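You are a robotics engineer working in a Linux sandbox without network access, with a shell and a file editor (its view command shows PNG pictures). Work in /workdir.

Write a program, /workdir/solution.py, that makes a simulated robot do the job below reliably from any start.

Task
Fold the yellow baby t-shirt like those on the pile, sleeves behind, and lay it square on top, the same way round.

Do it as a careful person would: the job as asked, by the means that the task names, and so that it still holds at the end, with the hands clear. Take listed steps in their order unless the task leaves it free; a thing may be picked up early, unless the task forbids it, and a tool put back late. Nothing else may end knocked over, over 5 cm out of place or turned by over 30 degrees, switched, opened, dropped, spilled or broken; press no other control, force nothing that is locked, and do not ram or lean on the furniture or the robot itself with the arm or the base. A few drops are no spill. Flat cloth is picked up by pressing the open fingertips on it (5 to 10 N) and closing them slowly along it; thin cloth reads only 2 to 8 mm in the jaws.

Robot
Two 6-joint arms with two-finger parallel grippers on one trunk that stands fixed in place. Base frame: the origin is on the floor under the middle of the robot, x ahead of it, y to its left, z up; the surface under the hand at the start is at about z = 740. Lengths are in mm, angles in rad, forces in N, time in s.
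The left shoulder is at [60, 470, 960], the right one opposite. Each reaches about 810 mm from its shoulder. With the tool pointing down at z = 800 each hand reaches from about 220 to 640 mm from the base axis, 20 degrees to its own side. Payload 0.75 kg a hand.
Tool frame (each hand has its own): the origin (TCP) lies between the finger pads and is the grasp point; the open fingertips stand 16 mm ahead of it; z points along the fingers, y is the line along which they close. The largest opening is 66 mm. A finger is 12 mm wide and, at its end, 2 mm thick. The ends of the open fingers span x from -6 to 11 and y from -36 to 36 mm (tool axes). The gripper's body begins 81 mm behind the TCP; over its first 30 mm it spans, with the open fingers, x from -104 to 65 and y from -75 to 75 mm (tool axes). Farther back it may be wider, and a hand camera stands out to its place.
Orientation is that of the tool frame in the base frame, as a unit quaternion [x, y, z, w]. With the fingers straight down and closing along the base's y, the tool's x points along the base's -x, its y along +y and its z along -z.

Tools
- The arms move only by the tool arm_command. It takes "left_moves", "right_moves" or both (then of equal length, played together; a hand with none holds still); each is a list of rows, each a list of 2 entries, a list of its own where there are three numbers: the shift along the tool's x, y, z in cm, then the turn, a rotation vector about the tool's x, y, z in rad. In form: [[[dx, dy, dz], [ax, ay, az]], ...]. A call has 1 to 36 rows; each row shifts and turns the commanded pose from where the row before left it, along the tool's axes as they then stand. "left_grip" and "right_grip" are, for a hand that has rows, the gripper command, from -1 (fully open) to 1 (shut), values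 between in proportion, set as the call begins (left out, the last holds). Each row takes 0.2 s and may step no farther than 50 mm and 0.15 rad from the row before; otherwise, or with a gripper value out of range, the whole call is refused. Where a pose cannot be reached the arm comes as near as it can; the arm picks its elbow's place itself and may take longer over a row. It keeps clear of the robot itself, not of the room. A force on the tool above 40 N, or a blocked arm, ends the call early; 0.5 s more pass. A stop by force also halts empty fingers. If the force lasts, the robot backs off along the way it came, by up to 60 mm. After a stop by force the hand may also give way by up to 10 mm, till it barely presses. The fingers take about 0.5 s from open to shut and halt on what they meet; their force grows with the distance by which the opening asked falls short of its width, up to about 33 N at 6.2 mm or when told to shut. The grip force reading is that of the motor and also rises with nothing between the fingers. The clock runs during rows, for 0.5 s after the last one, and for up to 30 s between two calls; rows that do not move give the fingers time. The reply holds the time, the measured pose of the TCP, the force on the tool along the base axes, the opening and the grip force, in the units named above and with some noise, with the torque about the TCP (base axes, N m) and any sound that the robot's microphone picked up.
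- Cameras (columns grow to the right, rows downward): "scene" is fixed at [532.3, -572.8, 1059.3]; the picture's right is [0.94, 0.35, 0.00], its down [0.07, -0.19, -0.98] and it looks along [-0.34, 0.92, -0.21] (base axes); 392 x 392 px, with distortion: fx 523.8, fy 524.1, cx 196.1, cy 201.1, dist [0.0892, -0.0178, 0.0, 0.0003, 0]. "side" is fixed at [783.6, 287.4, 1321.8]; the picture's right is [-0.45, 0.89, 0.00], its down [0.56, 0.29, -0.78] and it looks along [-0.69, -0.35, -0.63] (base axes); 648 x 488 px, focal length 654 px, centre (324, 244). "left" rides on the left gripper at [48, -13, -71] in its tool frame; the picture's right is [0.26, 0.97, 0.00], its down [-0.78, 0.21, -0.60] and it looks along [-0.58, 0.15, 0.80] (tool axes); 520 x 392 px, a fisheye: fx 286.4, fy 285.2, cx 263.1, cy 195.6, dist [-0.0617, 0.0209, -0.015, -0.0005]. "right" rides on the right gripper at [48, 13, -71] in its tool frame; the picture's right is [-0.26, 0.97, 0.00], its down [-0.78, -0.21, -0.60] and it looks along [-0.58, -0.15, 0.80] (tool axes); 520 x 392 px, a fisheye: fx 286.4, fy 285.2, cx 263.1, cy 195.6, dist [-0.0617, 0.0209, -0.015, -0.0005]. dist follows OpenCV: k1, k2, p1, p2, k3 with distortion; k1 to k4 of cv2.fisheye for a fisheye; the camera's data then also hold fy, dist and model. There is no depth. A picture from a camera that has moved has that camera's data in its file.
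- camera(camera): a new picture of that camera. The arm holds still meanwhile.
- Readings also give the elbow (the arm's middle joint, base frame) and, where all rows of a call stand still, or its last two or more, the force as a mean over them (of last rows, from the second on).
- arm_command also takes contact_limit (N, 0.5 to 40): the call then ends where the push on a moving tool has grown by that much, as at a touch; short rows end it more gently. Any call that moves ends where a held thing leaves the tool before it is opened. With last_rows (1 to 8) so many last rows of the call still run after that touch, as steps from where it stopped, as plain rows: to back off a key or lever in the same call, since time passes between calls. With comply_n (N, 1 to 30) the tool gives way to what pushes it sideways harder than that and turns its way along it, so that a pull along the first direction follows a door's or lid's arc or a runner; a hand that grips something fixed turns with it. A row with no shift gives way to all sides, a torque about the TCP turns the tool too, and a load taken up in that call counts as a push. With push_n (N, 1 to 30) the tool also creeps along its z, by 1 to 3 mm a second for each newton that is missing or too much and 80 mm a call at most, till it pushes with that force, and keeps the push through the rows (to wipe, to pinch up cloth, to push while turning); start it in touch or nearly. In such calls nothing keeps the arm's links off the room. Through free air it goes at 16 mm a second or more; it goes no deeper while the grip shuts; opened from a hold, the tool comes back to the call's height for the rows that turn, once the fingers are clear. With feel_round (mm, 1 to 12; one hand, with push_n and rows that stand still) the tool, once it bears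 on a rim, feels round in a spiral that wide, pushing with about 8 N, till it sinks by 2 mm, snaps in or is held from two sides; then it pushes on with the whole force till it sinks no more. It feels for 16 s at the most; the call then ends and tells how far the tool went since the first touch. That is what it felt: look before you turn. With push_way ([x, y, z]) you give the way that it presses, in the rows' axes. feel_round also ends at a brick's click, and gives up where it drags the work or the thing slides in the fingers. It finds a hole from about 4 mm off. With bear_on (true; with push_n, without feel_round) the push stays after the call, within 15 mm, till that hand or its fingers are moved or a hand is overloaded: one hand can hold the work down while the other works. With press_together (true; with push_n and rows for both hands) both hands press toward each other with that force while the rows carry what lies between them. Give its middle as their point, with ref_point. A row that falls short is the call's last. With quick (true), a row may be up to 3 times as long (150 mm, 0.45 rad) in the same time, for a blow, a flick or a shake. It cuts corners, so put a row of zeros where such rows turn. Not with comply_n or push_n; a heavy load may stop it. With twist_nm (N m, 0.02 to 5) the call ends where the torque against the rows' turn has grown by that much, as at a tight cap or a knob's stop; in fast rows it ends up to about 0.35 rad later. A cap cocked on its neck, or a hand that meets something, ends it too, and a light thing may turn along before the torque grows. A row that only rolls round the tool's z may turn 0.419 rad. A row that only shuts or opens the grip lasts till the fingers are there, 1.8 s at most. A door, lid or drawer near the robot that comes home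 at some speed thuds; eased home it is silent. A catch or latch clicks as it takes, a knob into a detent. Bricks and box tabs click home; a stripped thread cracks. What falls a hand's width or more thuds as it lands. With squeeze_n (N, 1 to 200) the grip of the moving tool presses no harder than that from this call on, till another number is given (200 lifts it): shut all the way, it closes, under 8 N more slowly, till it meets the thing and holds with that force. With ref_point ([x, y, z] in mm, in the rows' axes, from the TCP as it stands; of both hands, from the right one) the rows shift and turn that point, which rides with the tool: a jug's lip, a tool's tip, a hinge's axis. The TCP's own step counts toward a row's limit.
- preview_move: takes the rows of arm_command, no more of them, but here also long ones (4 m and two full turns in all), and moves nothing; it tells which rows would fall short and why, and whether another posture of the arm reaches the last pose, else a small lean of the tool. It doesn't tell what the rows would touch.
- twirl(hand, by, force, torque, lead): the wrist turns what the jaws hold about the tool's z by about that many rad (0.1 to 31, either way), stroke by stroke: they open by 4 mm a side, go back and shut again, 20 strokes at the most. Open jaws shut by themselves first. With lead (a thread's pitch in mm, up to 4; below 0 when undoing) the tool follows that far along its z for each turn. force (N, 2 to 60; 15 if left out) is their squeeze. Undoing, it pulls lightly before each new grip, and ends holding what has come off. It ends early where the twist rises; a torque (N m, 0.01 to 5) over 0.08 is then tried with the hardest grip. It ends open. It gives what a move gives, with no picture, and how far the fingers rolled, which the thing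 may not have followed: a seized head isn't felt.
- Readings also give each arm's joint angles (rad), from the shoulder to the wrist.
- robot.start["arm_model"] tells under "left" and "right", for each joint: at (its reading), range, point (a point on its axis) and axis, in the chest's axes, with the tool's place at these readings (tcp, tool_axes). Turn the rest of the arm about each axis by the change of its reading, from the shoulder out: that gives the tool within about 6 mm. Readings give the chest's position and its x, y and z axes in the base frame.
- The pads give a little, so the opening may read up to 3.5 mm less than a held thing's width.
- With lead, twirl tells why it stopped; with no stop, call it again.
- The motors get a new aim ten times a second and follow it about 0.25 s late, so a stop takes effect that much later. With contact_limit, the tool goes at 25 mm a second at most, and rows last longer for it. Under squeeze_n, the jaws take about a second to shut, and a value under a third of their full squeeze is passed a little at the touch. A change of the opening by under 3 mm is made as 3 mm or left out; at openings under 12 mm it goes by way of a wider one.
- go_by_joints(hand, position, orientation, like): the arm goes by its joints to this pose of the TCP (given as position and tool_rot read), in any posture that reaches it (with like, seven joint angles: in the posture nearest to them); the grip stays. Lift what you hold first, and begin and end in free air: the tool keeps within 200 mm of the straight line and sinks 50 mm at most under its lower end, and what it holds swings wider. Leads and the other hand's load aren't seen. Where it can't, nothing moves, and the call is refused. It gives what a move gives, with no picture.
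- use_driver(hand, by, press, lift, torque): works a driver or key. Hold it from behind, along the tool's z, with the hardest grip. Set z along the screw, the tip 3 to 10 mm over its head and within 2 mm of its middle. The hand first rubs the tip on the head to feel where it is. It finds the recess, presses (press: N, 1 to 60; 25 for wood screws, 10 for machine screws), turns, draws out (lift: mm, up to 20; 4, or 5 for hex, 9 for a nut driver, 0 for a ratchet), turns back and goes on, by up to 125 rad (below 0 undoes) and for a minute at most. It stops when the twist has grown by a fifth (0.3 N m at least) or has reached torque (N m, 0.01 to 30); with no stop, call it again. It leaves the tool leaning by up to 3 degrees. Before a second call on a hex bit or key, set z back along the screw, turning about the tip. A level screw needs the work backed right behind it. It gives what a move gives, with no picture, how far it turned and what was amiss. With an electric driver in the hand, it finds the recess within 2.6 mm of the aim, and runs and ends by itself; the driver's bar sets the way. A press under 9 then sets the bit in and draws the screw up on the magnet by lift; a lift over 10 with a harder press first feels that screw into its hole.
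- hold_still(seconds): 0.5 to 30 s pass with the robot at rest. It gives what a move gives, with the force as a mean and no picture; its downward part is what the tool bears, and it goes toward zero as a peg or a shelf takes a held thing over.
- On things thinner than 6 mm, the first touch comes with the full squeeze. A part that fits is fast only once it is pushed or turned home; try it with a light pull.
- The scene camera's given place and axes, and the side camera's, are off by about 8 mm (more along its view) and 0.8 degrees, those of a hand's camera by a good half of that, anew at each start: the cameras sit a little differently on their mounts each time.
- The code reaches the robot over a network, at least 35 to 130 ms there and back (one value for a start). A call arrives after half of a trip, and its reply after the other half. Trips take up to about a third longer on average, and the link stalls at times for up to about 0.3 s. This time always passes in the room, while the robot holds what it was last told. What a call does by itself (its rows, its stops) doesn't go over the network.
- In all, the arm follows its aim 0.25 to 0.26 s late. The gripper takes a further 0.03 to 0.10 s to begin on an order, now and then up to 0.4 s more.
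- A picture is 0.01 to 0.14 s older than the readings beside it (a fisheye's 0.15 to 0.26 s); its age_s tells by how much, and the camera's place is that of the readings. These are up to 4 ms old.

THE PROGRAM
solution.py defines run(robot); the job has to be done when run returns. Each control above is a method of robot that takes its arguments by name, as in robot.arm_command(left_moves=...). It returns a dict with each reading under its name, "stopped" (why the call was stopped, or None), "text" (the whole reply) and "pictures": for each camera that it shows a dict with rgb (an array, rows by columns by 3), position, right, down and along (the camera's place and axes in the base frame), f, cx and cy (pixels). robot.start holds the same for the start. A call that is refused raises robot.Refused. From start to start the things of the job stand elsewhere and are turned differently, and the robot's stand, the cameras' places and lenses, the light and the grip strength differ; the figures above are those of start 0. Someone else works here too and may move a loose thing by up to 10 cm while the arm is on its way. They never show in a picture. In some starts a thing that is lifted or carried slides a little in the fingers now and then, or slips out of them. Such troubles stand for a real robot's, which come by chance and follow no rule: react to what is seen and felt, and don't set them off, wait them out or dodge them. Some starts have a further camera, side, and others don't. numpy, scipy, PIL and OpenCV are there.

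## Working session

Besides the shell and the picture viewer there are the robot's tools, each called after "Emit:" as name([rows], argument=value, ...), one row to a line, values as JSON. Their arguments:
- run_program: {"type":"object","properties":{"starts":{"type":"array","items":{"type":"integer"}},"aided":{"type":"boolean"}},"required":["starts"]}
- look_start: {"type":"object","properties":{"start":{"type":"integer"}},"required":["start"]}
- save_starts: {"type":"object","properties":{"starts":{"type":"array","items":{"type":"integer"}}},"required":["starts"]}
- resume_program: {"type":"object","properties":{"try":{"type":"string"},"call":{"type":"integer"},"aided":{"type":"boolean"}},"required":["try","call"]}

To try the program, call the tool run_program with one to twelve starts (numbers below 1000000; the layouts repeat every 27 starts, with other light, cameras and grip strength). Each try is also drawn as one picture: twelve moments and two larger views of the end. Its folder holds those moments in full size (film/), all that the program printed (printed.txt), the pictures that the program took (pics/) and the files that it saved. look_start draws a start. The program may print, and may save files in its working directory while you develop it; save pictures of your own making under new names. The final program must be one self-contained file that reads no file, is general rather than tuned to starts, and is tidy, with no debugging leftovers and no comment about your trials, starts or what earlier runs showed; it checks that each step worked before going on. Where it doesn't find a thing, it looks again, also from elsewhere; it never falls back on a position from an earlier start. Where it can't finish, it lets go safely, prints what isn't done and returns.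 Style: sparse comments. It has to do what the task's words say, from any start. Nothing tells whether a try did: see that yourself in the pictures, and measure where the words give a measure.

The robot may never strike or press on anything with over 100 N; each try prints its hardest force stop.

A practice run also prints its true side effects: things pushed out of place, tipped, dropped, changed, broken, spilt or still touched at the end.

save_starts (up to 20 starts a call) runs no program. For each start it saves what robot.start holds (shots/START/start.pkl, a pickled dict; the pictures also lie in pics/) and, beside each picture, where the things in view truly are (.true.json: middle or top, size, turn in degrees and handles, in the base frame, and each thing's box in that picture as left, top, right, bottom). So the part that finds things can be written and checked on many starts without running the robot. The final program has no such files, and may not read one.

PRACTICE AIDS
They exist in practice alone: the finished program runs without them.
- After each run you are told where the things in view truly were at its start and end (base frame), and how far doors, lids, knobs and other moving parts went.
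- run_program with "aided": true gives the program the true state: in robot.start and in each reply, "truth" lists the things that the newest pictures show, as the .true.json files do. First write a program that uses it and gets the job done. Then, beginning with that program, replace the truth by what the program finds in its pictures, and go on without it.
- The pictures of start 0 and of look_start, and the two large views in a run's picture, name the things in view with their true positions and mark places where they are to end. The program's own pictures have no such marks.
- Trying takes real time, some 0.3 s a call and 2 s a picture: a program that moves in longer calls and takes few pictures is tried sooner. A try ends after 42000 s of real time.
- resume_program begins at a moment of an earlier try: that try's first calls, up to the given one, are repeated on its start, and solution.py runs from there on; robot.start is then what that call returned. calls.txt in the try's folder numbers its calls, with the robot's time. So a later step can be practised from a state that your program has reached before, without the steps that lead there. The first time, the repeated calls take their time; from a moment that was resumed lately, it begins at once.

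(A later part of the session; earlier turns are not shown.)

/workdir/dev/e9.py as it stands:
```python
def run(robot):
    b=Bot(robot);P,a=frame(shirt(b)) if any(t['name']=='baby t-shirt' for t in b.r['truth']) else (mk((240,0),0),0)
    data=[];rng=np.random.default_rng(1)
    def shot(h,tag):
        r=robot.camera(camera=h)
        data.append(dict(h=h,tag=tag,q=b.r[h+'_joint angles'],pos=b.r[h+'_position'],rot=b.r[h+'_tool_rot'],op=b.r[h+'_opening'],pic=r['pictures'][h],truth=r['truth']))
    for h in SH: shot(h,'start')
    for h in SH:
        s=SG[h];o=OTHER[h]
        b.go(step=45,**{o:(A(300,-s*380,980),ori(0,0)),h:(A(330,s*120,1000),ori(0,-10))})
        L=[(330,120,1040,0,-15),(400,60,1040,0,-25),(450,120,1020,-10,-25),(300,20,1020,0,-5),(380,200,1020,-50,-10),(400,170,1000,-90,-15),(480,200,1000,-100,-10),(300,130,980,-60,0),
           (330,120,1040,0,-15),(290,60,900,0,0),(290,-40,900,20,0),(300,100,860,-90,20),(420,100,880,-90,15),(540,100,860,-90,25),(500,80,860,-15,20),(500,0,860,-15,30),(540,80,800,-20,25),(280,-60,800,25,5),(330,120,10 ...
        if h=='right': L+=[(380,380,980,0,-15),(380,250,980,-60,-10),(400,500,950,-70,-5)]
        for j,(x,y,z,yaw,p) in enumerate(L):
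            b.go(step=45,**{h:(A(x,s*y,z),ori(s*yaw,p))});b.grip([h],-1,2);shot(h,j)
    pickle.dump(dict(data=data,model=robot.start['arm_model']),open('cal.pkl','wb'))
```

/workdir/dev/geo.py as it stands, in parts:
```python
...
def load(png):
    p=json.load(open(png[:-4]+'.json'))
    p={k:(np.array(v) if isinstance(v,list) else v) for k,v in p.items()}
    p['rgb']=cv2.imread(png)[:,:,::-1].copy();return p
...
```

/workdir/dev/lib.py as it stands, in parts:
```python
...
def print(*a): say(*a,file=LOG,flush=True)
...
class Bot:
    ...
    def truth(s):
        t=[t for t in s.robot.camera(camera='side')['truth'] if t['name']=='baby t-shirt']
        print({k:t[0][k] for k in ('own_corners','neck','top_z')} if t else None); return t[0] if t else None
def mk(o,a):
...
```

View /workdir/dev/v.png

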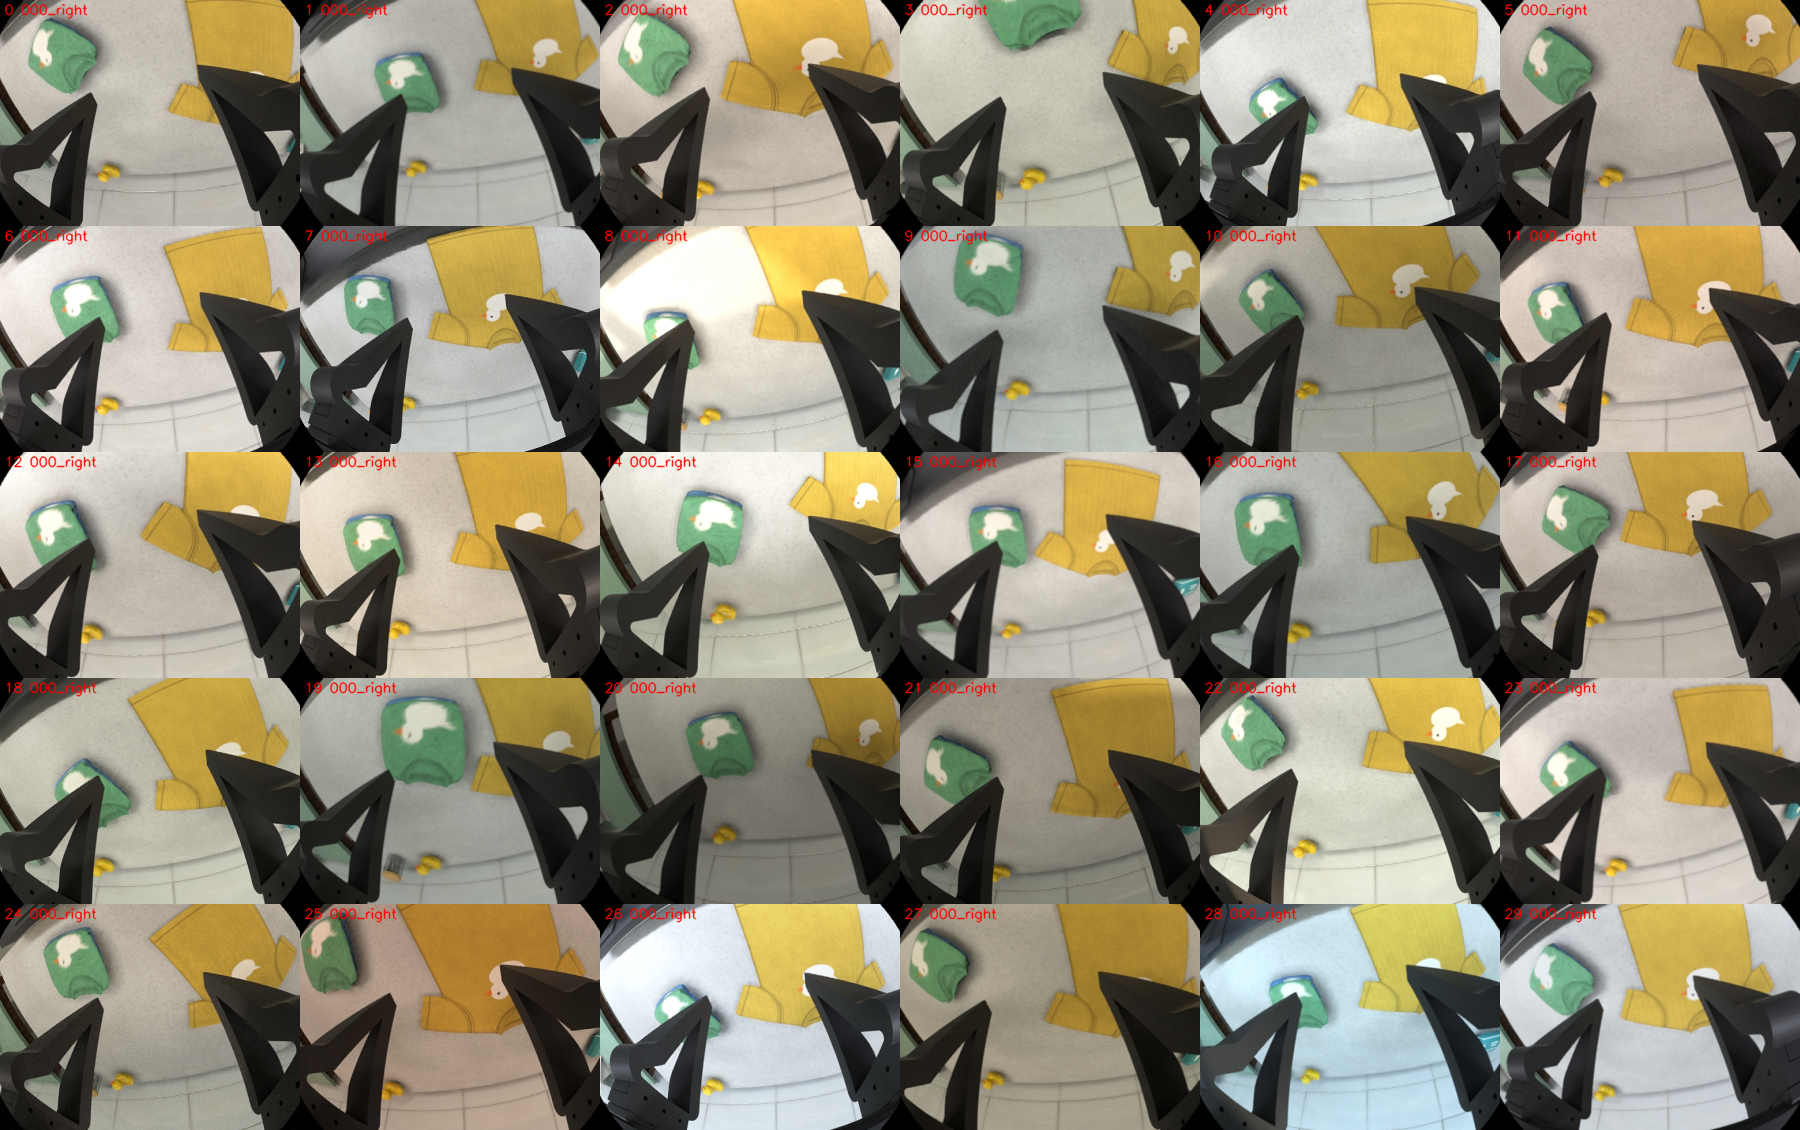

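```bash
cd /workdir; cat > dev/vis.py <<'E'
import numpy as np, cv2
from scipy.spatial.transform import Rotation as Rot
def balance(rgb):
    im=cv2.GaussianBlur(rgb.astype('f4'),(0,0),0.7)+1
    hi=im.max(2);lo=im.min(2)
    grey=(lo>0.6*hi)&(hi>0.45*np.percentile(hi,90))
    ok=grey&(hi<252)
    w=np.median(im[ok if ok.sum()>2000 else grey],0)
    return im/w
def classes(rgb):
    r,g,b=np.moveaxis(balance(rgb),2,0);hi=np.maximum(np.maximum(r,g),b)
    yel=(np.minimum(r,g*1.15)-b)/hi
    return yel,hi
def rays(p,uv):
    x=(uv[:,0]-p['cx'])/p['f'];y=(uv[:,1]-p['cy'])/p.get('fy',p['f']);td=np.hypot(x,y)+1e-9;k=p['dist']
    T=np.linspace(0,1.15,200);T2=T*T
    t=np.interp(td,T*(1+T2*(k[0]+T2*(k[1]+T2*(k[2]+T2*k[3])))),T)
    return np.stack([np.sin(t)*x/td,np.sin(t)*y/td,np.cos(t)],1)
def edge(p,step=3):
    yel,hi=classes(p['rgb'])
    m=((yel>0.3)&(hi>0.4)).astype('u1')
    m=cv2.morphologyEx(m,cv2.MORPH_OPEN,np.ones((3,3),'u1'))
    dark=cv2.morphologyEx((hi<0.36).astype('u1'),cv2.MORPH_OPEN,np.ones((3,3),'u1'))
    bad=cv2.dilate(dark,np.ones((9,9),'u1'));bad[:3]=bad[-3:]=1;bad[:,:3]=bad[:,-3:]=1
    cs=[c[:,0] for c in cv2.findContours(m,cv2.RETR_EXTERNAL,cv2.CHAIN_APPROX_NONE)[0] if cv2.contourArea(c)>1500]
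    if not cs: return np.zeros((0,2))
    c=np.vstack(cs);c=c[bad[c[:,1],c[:,0]]==0][::step].astype('f4')
    gx=cv2.Sobel(yel,-1,1,0,ksize=5);gy=cv2.Sobel(yel,-1,0,1,ksize=5)
    i=c.astype(int);n=np.stack([gx[i[:,1],i[:,0]],gy[i[:,1],i[:,0]]],1);n/=np.linalg.norm(n,axis=1,keepdims=True)+1e-9
    s=np.linspace(-3,3,13,dtype='f4');q=c[:,None]+n[:,None]*s[None,:,None]
    v=cv2.remap(yel,q[...,0],q[...,1],cv2.INTER_LINEAR)
    d=np.clip(np.diff(v,axis=1),0,None)**2;t=(d*(s[1:]+s[:-1])/2).sum(1)/(d.sum(1)+1e-9)
    return c+n*t[:,None]
E
cat > dev/c1.py <<'E'
import sys;sys.path.insert(0,'dev')
from vis import *;import pickle
ims=[]
for s in (281,335,470,200,2,4,13,26):
    d=pickle.load(open(f'runs/014_start{s}/cal.pkl','rb'))
    for j in (8,24,33):
        x=d['data'][j];e=edge(x['pic'],1);im=x['pic']['rgb'].copy()
        for u,v in e: im[int(round(v)),int(round(u))]=(255,0,0)
        ims.append(cv2.resize(im,None,fx=0.6,fy=0.6,interpolation=cv2.INTER_AREA))
cv2.imwrite('dev/v.png',np.vstack([np.hstack(ims[i:i+6]) for i in range(0,24,6)])[:,:,::-1])
E
python3 dev/c1.py
```

```text
(no output)
```

View /workdir/dev/v.png

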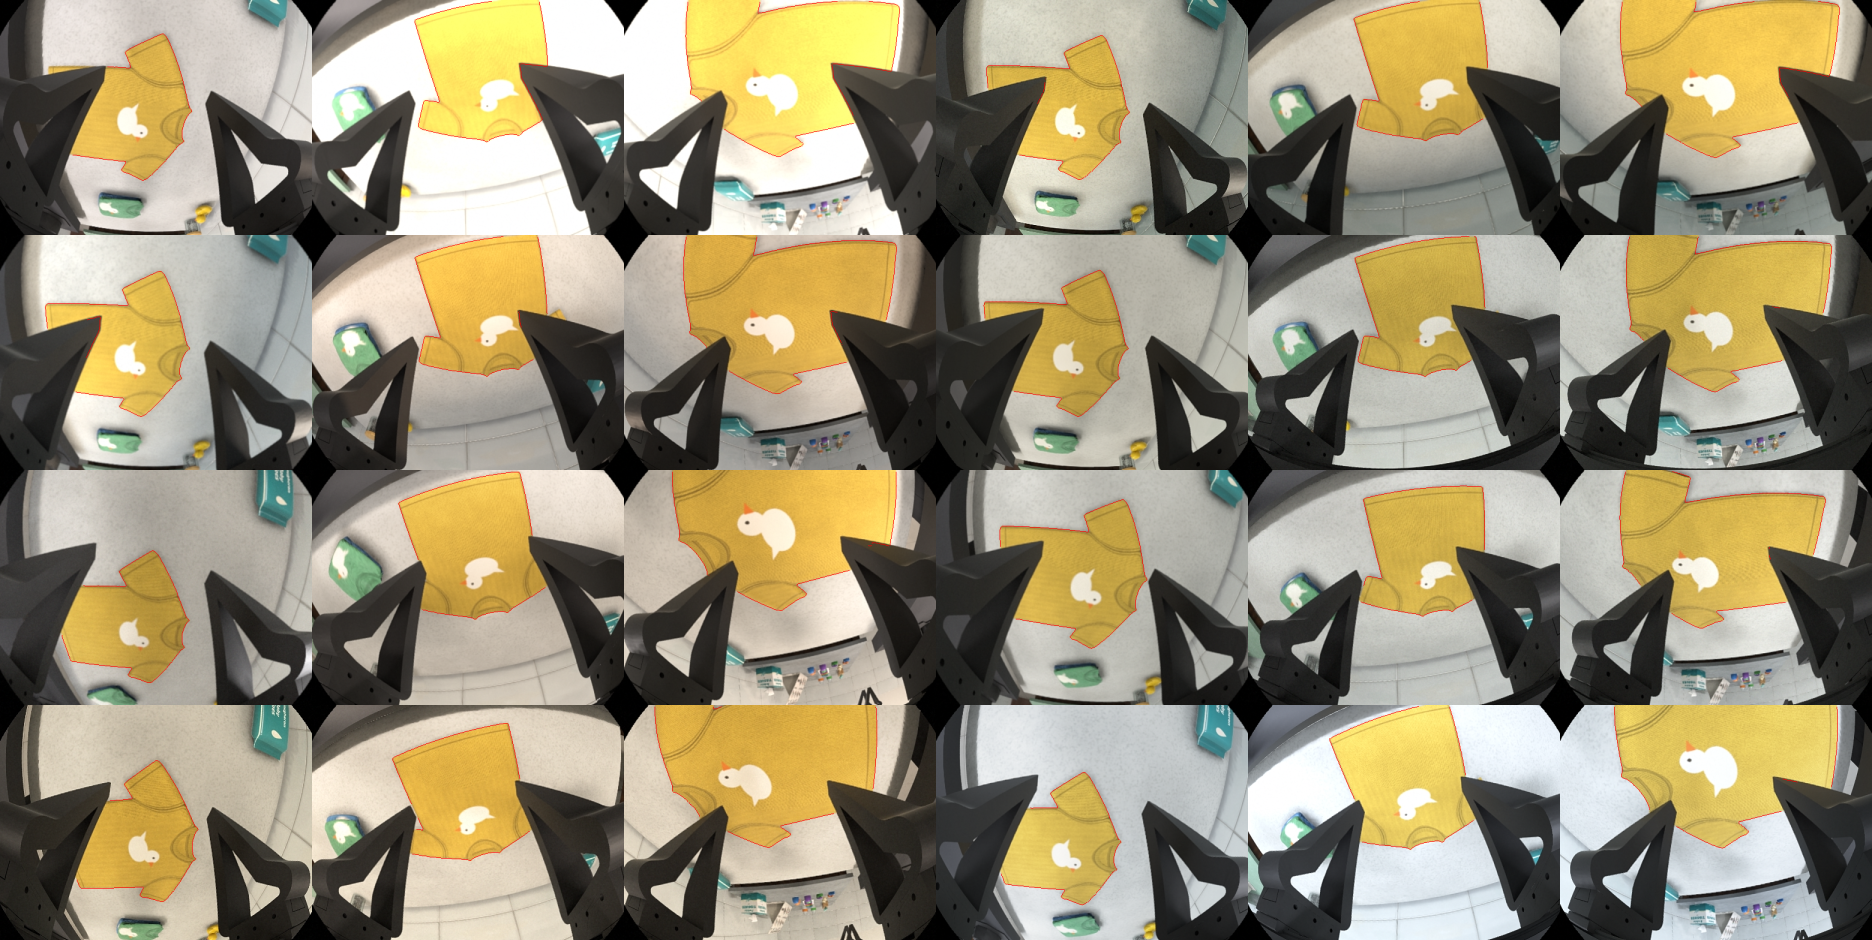

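```bash
cd /workdir; python3 - <<'E'
import re
s=open('dev/vis.py').read()
s=s.replace("    return c+n*t[:,None]\n","""    q=c[:,None]-n[:,None]*np.array([3,5],'f4')[None,:,None]
    out=cv2.remap(hi,q[...,0],q[...,1],cv2.INTER_LINEAR).min(1)
    q=c[:,None]+n[:,None]*np.array([4,6],'f4')[None,:,None]
    ins=cv2.remap(hi,q[...,0],q[...,1],cv2.INTER_LINEAR).mean(1)
    return (c+n*t[:,None])[out>0.6*ins]
HALF=np.array([(0,0),(0,135),(210,135),(192,173),(265,218),(328,115),(342,81),(350,62),(362,47),(352,25),(349,0)],float)
def poly(H=HALF): return np.vstack([H[:-1],H[::-1]*[1,-1]])
def sdist(P,Q):
    a=Q[:-1];e=Q[1:]-a;w=P[:,None]-a;t=np.clip((w*e).sum(2)/(e*e).sum(1),0,1);d=w-t[...,None]*e
    n=np.hypot(d[...,0],d[...,1]);j=n.argmin(1);i=np.arange(len(P))
    return n[i,j]*np.sign(e[j,0]*w[i,j,1]-e[j,1]*w[i,j,0])
""")
open('dev/vis.py','w').write(s)
E
cat > dev/c2.py <<'E'
import sys;sys.path.insert(0,'dev')
from vis import *;import pickle
from scipy.optimize import least_squares
import matplotlib
E
python3 dev/c2.py; cat > dev/c2.py <<'E'
import sys;sys.path.insert(0,'dev')
from vis import *;import pickle
from scipy.optimize import least_squares
np.set_printoptions(precision=1,suppress=True,linewidth=200)
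ALL={}
for s in (281,335,470,200,2,4,13,26):
    d=pickle.load(open(f'runs/014_start{s}/cal.pkl','rb'))
    t=[t for x in d['data'] for t in x['truth'] if t['name']=='baby t-shirt']
    piles=[[t for t in x['truth'] if t['name'].startswith('folded')] for x in d['data']]
    print(s,t[0]['own_corners'],t[0]['neck'],t[-1]['own_corners']==t[0]['own_corners'])
    L=[]
    for x in d['data']:
        e=edge(x['pic'],5);p=x['pic']
        L.append(dict(h=x['h'],tag=x['tag'],q=np.array(x['q']),pos=np.array(x['pos']),rot=np.array(x['rot']),ray=rays(p,e),c=np.array(p['position']),A=np.array([p['right'],p['down'],p['along']]).T))
    ALL[s]=dict(L=L,t=t[0],model=d['model'],piles=piles)
pickle.dump(ALL,open('dev/cal.pkl','wb'))
E
python3 dev/c2.py
```

```text
281 [[235.0, 153.0, 742.0], [229.0, -116.0, 744.0], [496.0, -197.0, 743.0], [506.0, 221.0, 743.0]] [574.0, 10.0, 742.0] True
335 [[235.0, 153.0, 742.0], [229.0, -116.0, 744.0], [496.0, -197.0, 743.0], [506.0, 221.0, 743.0]] [574.0, 10.0, 742.0] True
470 [[235.0, 153.0, 742.0], [229.0, -116.0, 744.0], [496.0, -197.0, 743.0], [506.0, 221.0, 743.0]] [574.0, 10.0, 742.0] True
200 [[235.0, 153.0, 742.0], [229.0, -116.0, 744.0], [496.0, -197.0, 743.0], [506.0, 221.0, 743.0]] [574.0, 10.0, 742.0] True
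2 [[228.0, 95.0, 742.0], [225.0, -174.0, 744.0], [494.0, -251.0, 743.0], [498.0, 167.0, 743.0]] [569.0, -42.0, 742.0] True
4 [[265.0, 176.0, 742.0], [253.0, -93.0, 744.0], [519.0, -179.0, 743.0], [537.0, 239.0, 743.0]] [601.0, 27.0, 742.0] True
13 [[249.0, 103.0, 742.0], [278.0, -164.0, 744.0], [555.0, -209.0, 743.0], [509.0, 207.0, 743.0]] [605.0, 7.0, 742.0] True
26 [[217.0, 83.0, 742.0], [226.0, -186.0, 744.0], [498.0, -251.0, 743.0], [484.0, 167.0, 743.0]] [564.0, -39.0, 742.0] TrueTraceback (most recent call last):
  File "/workdir/dev/c2.py", line 4, in <module>
    import matplotlib
ModuleNotFoundError: No module named 'matplotlib'
```

```bash
cd /workdir; cat > dev/c3.py <<'E'
import sys;sys.path.insert(0,'dev')
from vis import *;import pickle
from scipy.optimize import least_squares
np.set_printoptions(precision=1,suppress=True,linewidth=200)
ALL=pickle.load(open('dev/cal.pkl','rb'))
def tframe(t):
    c=np.array(t['own_corners'])[:,:2];h=(c[0]+c[1])/2;s=(c[2]+c[3])/2
    V=(c[0]-c[1])+(c[3]-c[2]);V/=np.linalg.norm(V);U=np.array([V[1],-V[0]])
    return h-4*U,np.array([U,V])
def ground(x,w,z=742):
    R=Rot.from_rotvec(w[:3]/100).as_matrix();D=x['ray']@(R@x['A']).T;c=x['c']+w[3:]
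    t=(z-c[2])/D[:,2];return (c+D*t[:,None])[:,:2],t
if __name__=='__main__':
    Q=poly();im=np.full((1000,800,3),255,'u1');pts=[]
    for s,d in ALL.items():
        o,M=tframe(d['t'])
        for x in d['L']:
            if len(x['ray'])<80: continue
            def f(w):
                G,t=ground(x,w);return np.r_[sdist((G-o)@M.T,Q)*300/t,w[:3]*0.1,w[3:]*0.03]
            r=least_squares(f,np.zeros(6),loss='soft_l1',f_scale=5);r=least_squares(f,r.x,loss='cauchy',f_scale=1.5)
            x['w']=r.x
            if s in(281,2): print(s,x['h'],x['tag'],x['pos'],len(x['ray']),np.degrees(r.x[:3]/100),r.x[3:],np.median(abs(r.fun)).round(2))
            if len(x['ray'])>120:
                G,t=ground(x,r.x);P=(G-o)@M.T;pts.append(P[t<450])
    P=np.vstack(pts);np.save('dev/pts.npy',P)
    cv2.polylines(im,[np.int32(np.c_[Q[:,0]*2+50,500-Q[:,1]*2])],True,(0,0,255))
    for u,v in P:
        if -20<u<370 and abs(v)<245: im[int(500-2*v),int(2*u+50)]=0
    cv2.imwrite('dev/v.png',im)
E
time python3 dev/c3.py
```

```text
281 left start [ 367.1  199.4 1016.6] 119 [-0.2  0.1  0.1] [-0.  -0.5  0.9] 12.19
281 right start [ 280.9  -64.1 1053.7] 130 [-0.8 -0.9 -0.3] [ 0.6 -0.7  0.9] 1.92
281 left 0 [ 332.2  120.8 1056.4] 149 [-3.1 -0.7  1.3] [-13.7   5.3   7.5] 0.32
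281 left 1 [ 401.3   65.8 1057.8] 110 [-0.5  0.5  1.5] [ -2.6 -12.6  15.2] 0.27
281 left 2 [ 449.8  124.6 1040.3] 102 [-2.6 -0.6  1.7] [-6.4  2.1  9.2] 0.41
281 left 3 [ 300.2   21.5 1037.5] 118 [-3.3  0.5  1.2] [-11.4   7.5   9.2] 0.18
281 left 4 [ 381.5  193.6 1030.1] 111 [-1.2 -0.8  1.4] [-8.6 -9.3 12.4] 0.3
281 left 5 [ 399.8  167.5 1016.4] 124 [-1.8 -0.3  1.3] [-5.7 -7.8  8.3] 0.34
281 left 6 [ 477.7  199.4 1015.5] 104 [-2.  -0.8  1.3] [-5.  -5.3  9.2] 0.33
281 left 7 [300.3 129.8 993.7] 121 [-1.5 -0.1  2.1] [-11.3  -8.6   9.5] 0.37
281 left 8 [ 331.9  119.8 1056.4] 149 [-2.9 -0.5  1.3] [-12.5   3.7   8.3] 0.29
281 left 9 [291.2  58.6 922.5] 143 [-3.3  0.7  1.9] [-7.8  4.2  7.8] 0.33
281 left 10 [290.3 -38.1 917.2] 120 [-3.8  1.5  1.4] [-5.7  7.9 13.3] 0.43
281 left 11 [299.9 103.5 871.8] 138 [-1.2 -0.1  4. ] [-7.1 -5.3 11.9] 0.56
281 left 12 [417.7 105.2 896.8] 102 [-1.4  0.2  2.9] [-1.1 -5.7 12.3] 0.5
281 left 14 [494.1  83.2 875.3] 117 [ 7.8 26.  14. ] [114.9 -44.7  -6.2] 2.32
281 left 15 [490.    0.4 873.1] 95 [-3.7 -4.   0.8] [-20.6   5.   -3.1] 0.7
281 left 16 [533.6  82.1 807.7] 94 [-12.7  -7.9  -8.6] [ 29.5  22.5 -43.2] 1.14
281 left 17 [280.  -58.1 816.3] 124 [-3.7  2.   1.8] [-4.3  4.5 13.8] 0.33
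281 left 18 [ 334.8  121.4 1045.7] 149 [-2.9 -0.6  1.4] [-12.   4.   8.] 0.3
281 right 0 [ 334.4 -121.3 1054.8] 131 [-0.5 -0.4 -0.2] [ 0.7 -0.4  1.4] 2.34
281 right 1 [ 400.6  -67.6 1055.7] 103 [-2.1 -0.5  0.6] [1.3 4.  4. ] 0.29
281 right 2 [ 450.6 -123.9 1038.8] 93 [-1.5 -0.4  0.2] [-0.1  1.5  2.2] 0.35
281 right 3 [ 301.3  -20.4 1028.4] 125 [-1.2 -1.7  0.7] [-6.2 -3.1 -0.7] 0.36
281 right 4 [ 382.9 -196.6 1029.7] 129 [-0.9  0.5  0.4] [-0.9 -0.6  0.7] 1.82
281 right 5 [ 399.2 -168.  1015.6] 121 [-3.1  0.7 -0.1] [ 0.  11.8 11.3] 0.31
281 right 6 [ 479.2 -201.7 1014.4] 106 [-2.8  1.  -0.2] [-0.6  8.3 11.7] 0.39
281 right 7 [ 301.7 -130.9  992.4] 118 [-2.7 -0.5  0.5] [-4.1  7.6  7.5] 0.29
281 right 8 [ 332.  -121.1 1055.2] 131 [-0.6 -0.1  0.1] [0.5 0.1 0. ] 3.69
281 right 9 [290.  -58.3 920.5] 151 [-0.3 -1.1 -0.5] [ 0.7 -0.7  0.7] 3.91
281 right 10 [289.5  37.  916.8] 120 [-0.6 -1.6  1.1] [-1.6 -8.5 -0. ] 0.55
281 right 11 [ 300.1 -103.5  871.2] 179 [-0.4  0.3  0.7] [-0.9 -0.7 -0.8] 3.21
281 right 12 [ 420.5 -107.   895. ] 135 [-2.2  1.1  1.3] [3.1 4.7 6.7] 0.57
281 right 13 [ 539.7 -107.   872.5] 115 [-0.1  0.6  0.4] [ 0.1 -0.1 -1.6] 6.28
281 right 14 [494.8 -84.5 875.6] 109 [ 1.8 68.4  1. ] [233.1  13.7 -53.3] 2.08
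281 right 15 [488.9  -3.4 873. ] 104 [-1.  -5.4  1.1] [-11.1  -4.6  -9.2] 0.7
281 right 17 [278.4  60.1 816. ] 130 [-0.9 -1.1  0.8] [ 2.9 -6.6  1.2] 0.46
281 right 18 [ 333.1 -122.2 1047.7] 128 [-1.5 -0.7  0.6] [-1.5  0.1  2.3] 0.33
281 right 20 [ 379.5 -249.7  996.4] 85 [-2.4 -0.8  0.1] [-9.2  7.9  5.6] 0.49
2 left start [ 260.7  126.  1071. ] 128 [ 5.3 -2.3 -3.7] [-1.8  7.  -5.4] 0.24
2 right start [ 390.5 -143.6  966.8] 145 [-0.2  0.7 -0.8] [-0.9 -0.8  0.8] 6.95
2 left 0 [ 332.6  120.8 1057.6] 125 [ 4.9 -1.4 -4. ] [-4.2  4.2 -3.6] 0.15
2 left 1 [ 400.9   67.5 1056.7] 107 [ 5.2 -2.2 -4. ] [ -1.1   1.9 -10.9] 0.28
2 left 2 [ 450.6  123.7 1037.1] 93 [ 6.4 -0.4 -4. ] [ 5.  -3.  -1.4] 0.32
2 left 3 [ 300.3   17.8 1031.6] 112 [ 4.  -2.9 -3.7] [ -2.7  13.3 -11.5] 0.38
2 left 4 [ 383.3  195.1 1030.4] 95 [ 6.4 -1.  -3.7] [-1.8 -2.8  6.6] 0.39
2 left 5 [ 400.3  168.1 1015.3] 129 [ 6.5  0.1 -3.3] [10.7 -6.1 11.1] 0.31
2 left 6 [ 478.8  199.6 1014.4] 114 [ 6.4  0.7 -3.1] [11.1 -6.4  9.3] 0.34
2 left 7 [302.4 128.2 992.3] 119 [ 6.2 -1.8 -4.6] [7.1 1.2 3.2] 0.28
2 left 8 [ 332.8  119.5 1057. ] 125 [ 5.  -1.3 -4.1] [-2.8  3.6 -3. ] 0.19
2 left 9 [292.9  57.6 922.5] 132 [ 3.4 -2.3 -5.1] [  6.3  17.2 -13.2] 0.42
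2 left 10 [292.3 -38.  917. ] 171 [ 4.  -3.  -4.5] [ -3.5  13.3 -10.3] 0.74
2 left 11 [299.6 103.1 871.1] 191 [ 4.8 -1.5 -7.1] [ 8.5 -0.4 -2.9] 0.28
2 left 12 [418.4 105.1 894.2] 167 [ 5.3 -0.8 -5.9] [11.3 -0.8 -2.4] 0.67
2 left 13 [539.1 107.7 874.1] 132 [ 2.1 -1.6 -1.7] [-2.2  0.7 -1.5] 21.89
2 left 14 [494.2  82.5 874.8] 82 [ 0.2 -0.8  0.4] [0.8 1.3 0.8] 20.48
2 left 15 [490.2   1.  871.5] 100 [ 7.7 -6.6 -2. ] [ -6.6   0.2 -15.4] 0.77
2 left 17 [277.6 -59.5 817.7] 137 [ 3.6 -2.7 -5.2] [-1.7 15.  -7.9] 0.49
2 left 18 [ 333.8  120.  1044.9] 127 [ 4.9 -1.3 -4.2] [-3.6  4.5 -3.7] 0.18
2 right 0 [ 331.9 -120.9 1057.1] 155 [-0.9  0.7  0.4] [ 0.6 -1.1 -0.2] 6.68
2 right 1 [ 400.3  -65.9 1057.1] 113 [-2.8  2.   0.3] [ 4.1  6.5 11.3] 0.24
2 right 2 [ 451.8 -124.5 1038.1] 105 [-0.1  1.4 -0.3] [ -0.3 -10.5   7.2] 0.43
2 right 3 [ 302.1  -22.4 1026.4] 118 [-1.   1.1 -0.3] [ -4.6 -12.9   6.3] 0.17
2 right 4 [ 382.8 -194.6 1031.6] 121 [-1.5  1.7 -0.7] [ 0.8  2.8 14.7] 0.41
2 right 5 [ 401.1 -168.4 1016. ] 127 [-0.4  2.4 -1.1] [ 6.6 -1.4  8.1] 0.31
2 right 6 [ 479.9 -200.3 1015. ] 131 [ 0.2  2.3 -1. ] [ 5.5 -1.8  8.3] 0.39
2 right 7 [ 299.3 -130.6  990.6] 125 [-1.1  1.8 -1.2] [ 1.2 -3.8  8.4] 0.44
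2 right 8 [ 331.6 -119.3 1055.7] 156 [-1.   0.7  0.2] [-1.1  0.5  0.4] 6.42
2 right 9 [292.3 -59.4 920.3] 124 [-1.   1.5 -1.3] [ -0.4 -12.    5.7] 0.36
2 right 10 [290.3  35.5 913.8] 118 [-0.8  1.9 -0.7] [  1.1 -15.5   7.9] 0.35
2 right 11 [ 299.2 -104.9  871.4] 139 [-0.2  0.3 -0.4] [-1.3 -1.2  0.4] 5.01
2 right 12 [ 416.9 -102.6  897.3] 105 [-0.4  3.4 -0.6] [13.9 -2.2  8.9] 0.29
2 right 14 [496.  -83.8 875.2] 119 [ 0.3 -5.3 -1.4] [-23.3 -15.8  -7.6] 0.86
2 right 15 [492.2  -2.1 873.2] 100 [ 0.2 -3.2 -1. ] [-10.  -16.8  -7.7] 0.68
2 right 16 [534.7 -82.2 808.4] 92 [ 11.6 -10.1  12.5] [ 23.7 -45.6 -46.7] 0.92
2 right 17 [279.5  60.6 815.4] 126 [-1.2  2.1 -1.4] [  3.8 -12.7   6.9] 0.24
2 right 18 [ 335.5 -119.8 1045.3] 156 [-0.9  0.5  0.5] [-0.6 -0.8  0.5] 6.85
2 right 20 [ 379.3 -248.9  997.2] 118 [-0.9  1.4 -1.3] [-1.5  0.9 12.7] 0.37
real	0m11.610s
user	0m11.686s
sys	0m0.082s
```

View /workdir/dev/v.png

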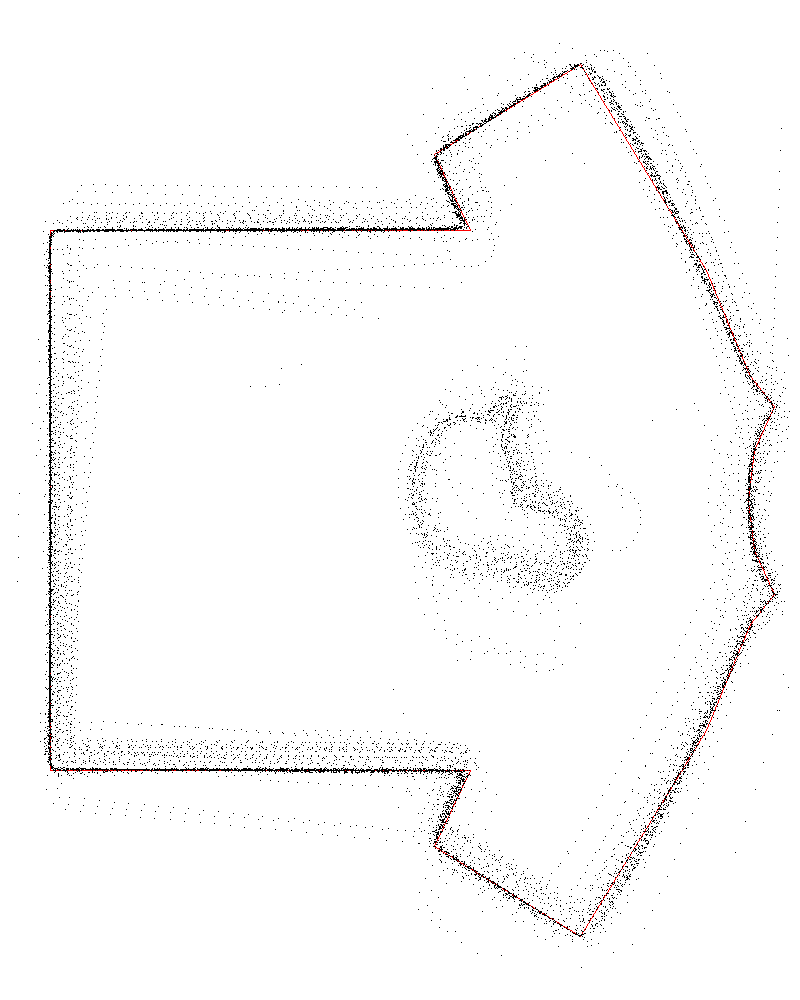

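```bash
cd /workdir; python3 - <<'E'
s=open('dev/vis.py').read()
s=s.replace("HALF=np.array([(0,0),(0,135),(210,135),(192,173),(265,218),(328,115),(342,81),(350,62),(362,47),(352,25),(349,0)],float)",
"HALF=np.array([(0,0),(0,135),(208,135.5),(192,173),(266,218),(300,166),(327,115),(341,81),(349,62),(362,47),(352,25),(349,0)],float)")
s+='''
def foot(P,Q):
    a=Q[:-1];e=Q[1:]-a;w=P[:,None]-a;t=np.clip((w*e).sum(2)/(e*e).sum(1),0,1);d=w-t[...,None]*e
    n=np.hypot(d[...,0],d[...,1]);j=n.argmin(1);i=np.arange(len(P))
    N=np.c_[-e[j,1],e[j,0]];N/=np.linalg.norm(N,axis=1,keepdims=True)
    return P-d[i,j],N
'''
open('dev/vis.py','w').write(s)
E
cat > dev/c4.py <<'E'
import sys;sys.path.insert(0,'dev')
from c3 import *
Q=poly()
for s,d in ALL.items():
    o,M=tframe(d['t']);prev={}
    for x in d['L']:
        x['w']=None
        if len(x['ray'])<60: continue
        w=prev.get(x['h'],np.zeros(6)).copy();w0=w.copy();pri=np.array([.2,.2,.2,.06,.06,.06])
        for sc in (40,30,20,15,10,8,6,4,3,2,1.5,1.5,1.5):
            G,t=ground(x,w);F,N=foot((G-o)@M.T,Q);k=300/t
            f=lambda w:(((ground(x,w)[0]-o)@M.T-F)*N).sum(1)*k
            r=f(w);J=np.array([(f(w+1e-3*e)-r)/1e-3 for e in np.eye(6)]).T
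            dist=np.linalg.norm((G-o)@M.T-F,axis=1)*k
            W=1/(1+(dist/sc)**2)**2*0.3
            H=J.T@(J*W[:,None]);lam=max(1,sc/3)
            w-=np.linalg.solve(H+np.diag((pri*lam)**2),J.T@(W*r)+(pri*lam)**2*(w-w0))
        good=np.mean(dist<1.5)
        if good>0.7:
            x['w']=w;x['H']=H
            if x['tag']==0: prev[x['h']]=w
        if s in (2,): print(s,x['h'],x['tag'],x['pos'],len(x['ray']),np.degrees(w[:3]/100),w[3:],good.round(2))
    print(s,sum(x['w'] is not None for x in d['L']))
pickle.dump(ALL,open('dev/cal2.pkl','wb'))
E
time python3 dev/c4.py
```

```text
281 38
335 38
470 39
200 38
2 left start [ 260.7  126.  1071. ] 128 [ 5.3 -2.2 -3.8] [-0.6  7.7 -4.8] 0.94
2 right start [ 390.5 -143.6  966.8] 145 [-1.   2.4 -1.3] [ 3.7 -6.8  8.5] 0.66
2 left 0 [ 332.6  120.8 1057.6] 125 [ 4.8 -1.3 -4.1] [-3.2  5.1 -3.5] 0.96
2 left 1 [ 400.9   67.5 1056.7] 107 [ 5.1 -1.9 -4. ] [  0.6   3.  -11. ] 0.96
2 left 2 [ 450.6  123.7 1037.1] 93 [ 5.5 -0.8 -3.7] [ 2.7  2.4 -6.8] 0.87
2 left 3 [ 300.3   17.8 1031.6] 112 [ 4.3 -2.7 -3.7] [ -2.3  10.9 -10. ] 0.96
2 left 4 [ 383.3  195.1 1030.4] 95 [ 6.1 -0.7 -3.8] [ 1.2 -0.5  5.6] 0.93
2 left 5 [ 400.3  168.1 1015.3] 129 [ 6.  -0.1 -3.4] [ 9.5 -3.1  7.9] 0.9
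2 left 6 [ 478.8  199.6 1014.4] 114 [ 6.   0.6 -3.1] [10.2 -4.4  6.7] 0.92
2 left 7 [302.4 128.2 992.3] 119 [ 5.9 -1.9 -4.7] [6.4 2.9 1.5] 0.9
2 left 8 [ 332.8  119.5 1057. ] 125 [ 4.9 -1.2 -4.1] [-2.3  4.7 -3.3] 0.96
2 left 9 [292.9  57.6 922.5] 132 [ 4.  -2.4 -5.3] [  3.4  14.9 -11.1] 0.87
2 left 10 [292.3 -38.  917. ] 171 [ 4.1 -3.  -4.7] [ -3.9  12.8 -10.1] 0.69
2 left 11 [299.6 103.1 871.1] 191 [ 4.6 -1.6 -7.2] [ 8.3  0.  -3.8] 0.89
2 left 12 [418.4 105.1 894.2] 167 [ 5.1 -1.  -6. ] [10.1 -0.1 -3.3] 0.86
2 left 13 [539.1 107.7 874.1] 132 [ 6.  -1.2 -5.5] [ 7.9 -3.8 -0.7] 0.76
2 left 14 [494.2  82.5 874.8] 82 [ 7.1 -2.6 -3.3] [  2.9   2.1 -10.3] 0.67
2 left 15 [490.2   1.  871.5] 100 [ 7.4 -4.2 -2.7] [  4.4   1.3 -12.3] 0.93
2 left 17 [277.6 -59.5 817.7] 137 [ 3.9 -2.6 -5.1] [-1.5 13.5 -8. ] 0.89
2 left 18 [ 333.8  120.  1044.9] 127 [ 4.8 -1.2 -4.2] [-3.   5.2 -3.6] 0.96
2 right 0 [ 331.9 -120.9 1057.1] 155 [-0.8  1.3  0.2] [-3.8 -9.7  9.5] 0.81
2 right 1 [ 400.3  -65.9 1057.1] 113 [-2.   2.1  0.3] [ 4.1 -0.  10.6] 0.99
2 right 2 [ 451.8 -124.5 1038.1] 105 [-0.3  1.8 -0.3] [ 2.3 -9.3  8.2] 0.92
2 right 3 [ 302.1  -22.4 1026.4] 118 [-1.2  1.3 -0.3] [ -3.2 -11.3   6.8] 1.0
2 right 4 [ 382.8 -194.6 1031.6] 121 [-1.1  1.5 -0.6] [ 0.1 -0.1 12.9] 0.93
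2 right 5 [ 401.1 -168.4 1016. ] 127 [-0.3  2.4 -1. ] [ 6.  -1.6  8.6] 0.94
2 right 6 [ 479.9 -200.3 1015. ] 131 [ 0.3  2.4 -0.9] [ 6.1 -2.5  7.8] 0.92
2 right 7 [ 299.3 -130.6  990.6] 125 [-1.1  1.6 -1. ] [ 0.5 -4.5  8.7] 0.89
2 right 8 [ 331.6 -119.3 1055.7] 156 [-0.8  1.3  0.3] [-3.9 -9.7  9.5] 0.8
2 right 9 [292.3 -59.4 920.3] 124 [-1.3  1.6 -1.4] [  0.4 -10.4   6.4] 0.97
2 right 10 [290.3  35.5 913.8] 118 [-1.2  1.9 -0.8] [  1.  -13.1   6.9] 0.94
2 right 11 [ 299.2 -104.9  871.4] 139 [-0.6  2.3 -1.8] [ 2.8 -4.5  8.7] 0.7
2 right 12 [ 416.9 -102.6  897.3] 105 [-0.4  3.  -1.1] [10.  -2.2  8.9] 0.88
2 right 13 [ 539.6 -107.1  876.5] 72 [ 0.6  3.  -0.5] [11.5 -2.1  5.5] 0.93
2 right 14 [496.  -83.8 875.2] 119 [-0.7 -1.5 -1.9] [-8.  -9.4 -0.5] 0.76
2 right 15 [492.2  -2.1 873.2] 100 [ 0.4 -0.  -0.8] [  3.5 -18.2  -3.4] 0.94
2 right 16 [534.7 -82.2 808.4] 92 [ 0.8  0.  -1. ] [  8.2 -13.6  -3.6] 0.87
2 right 17 [279.5  60.6 815.4] 126 [-1.4  2.  -1.4] [  3.7 -11.9   6.1] 0.89
2 right 18 [ 335.5 -119.8 1045.3] 156 [-0.8  1.3  0.2] [-3.5 -9.5  9.7] 0.82
2 right 20 [ 379.3 -248.9  997.2] 118 [-0.7  1.5 -1.2] [-1.  -0.4 11.9] 0.92
2 right 21 [ 401.9 -496.2  964.5] 64 [ 1.5  0.9 -1.7] [-2.8 -1.2  9.7] 0.89
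2 37
4 36
13 37
26 39
real	0m2.594s
user	0m2.611s
sys	0m0.099s
```

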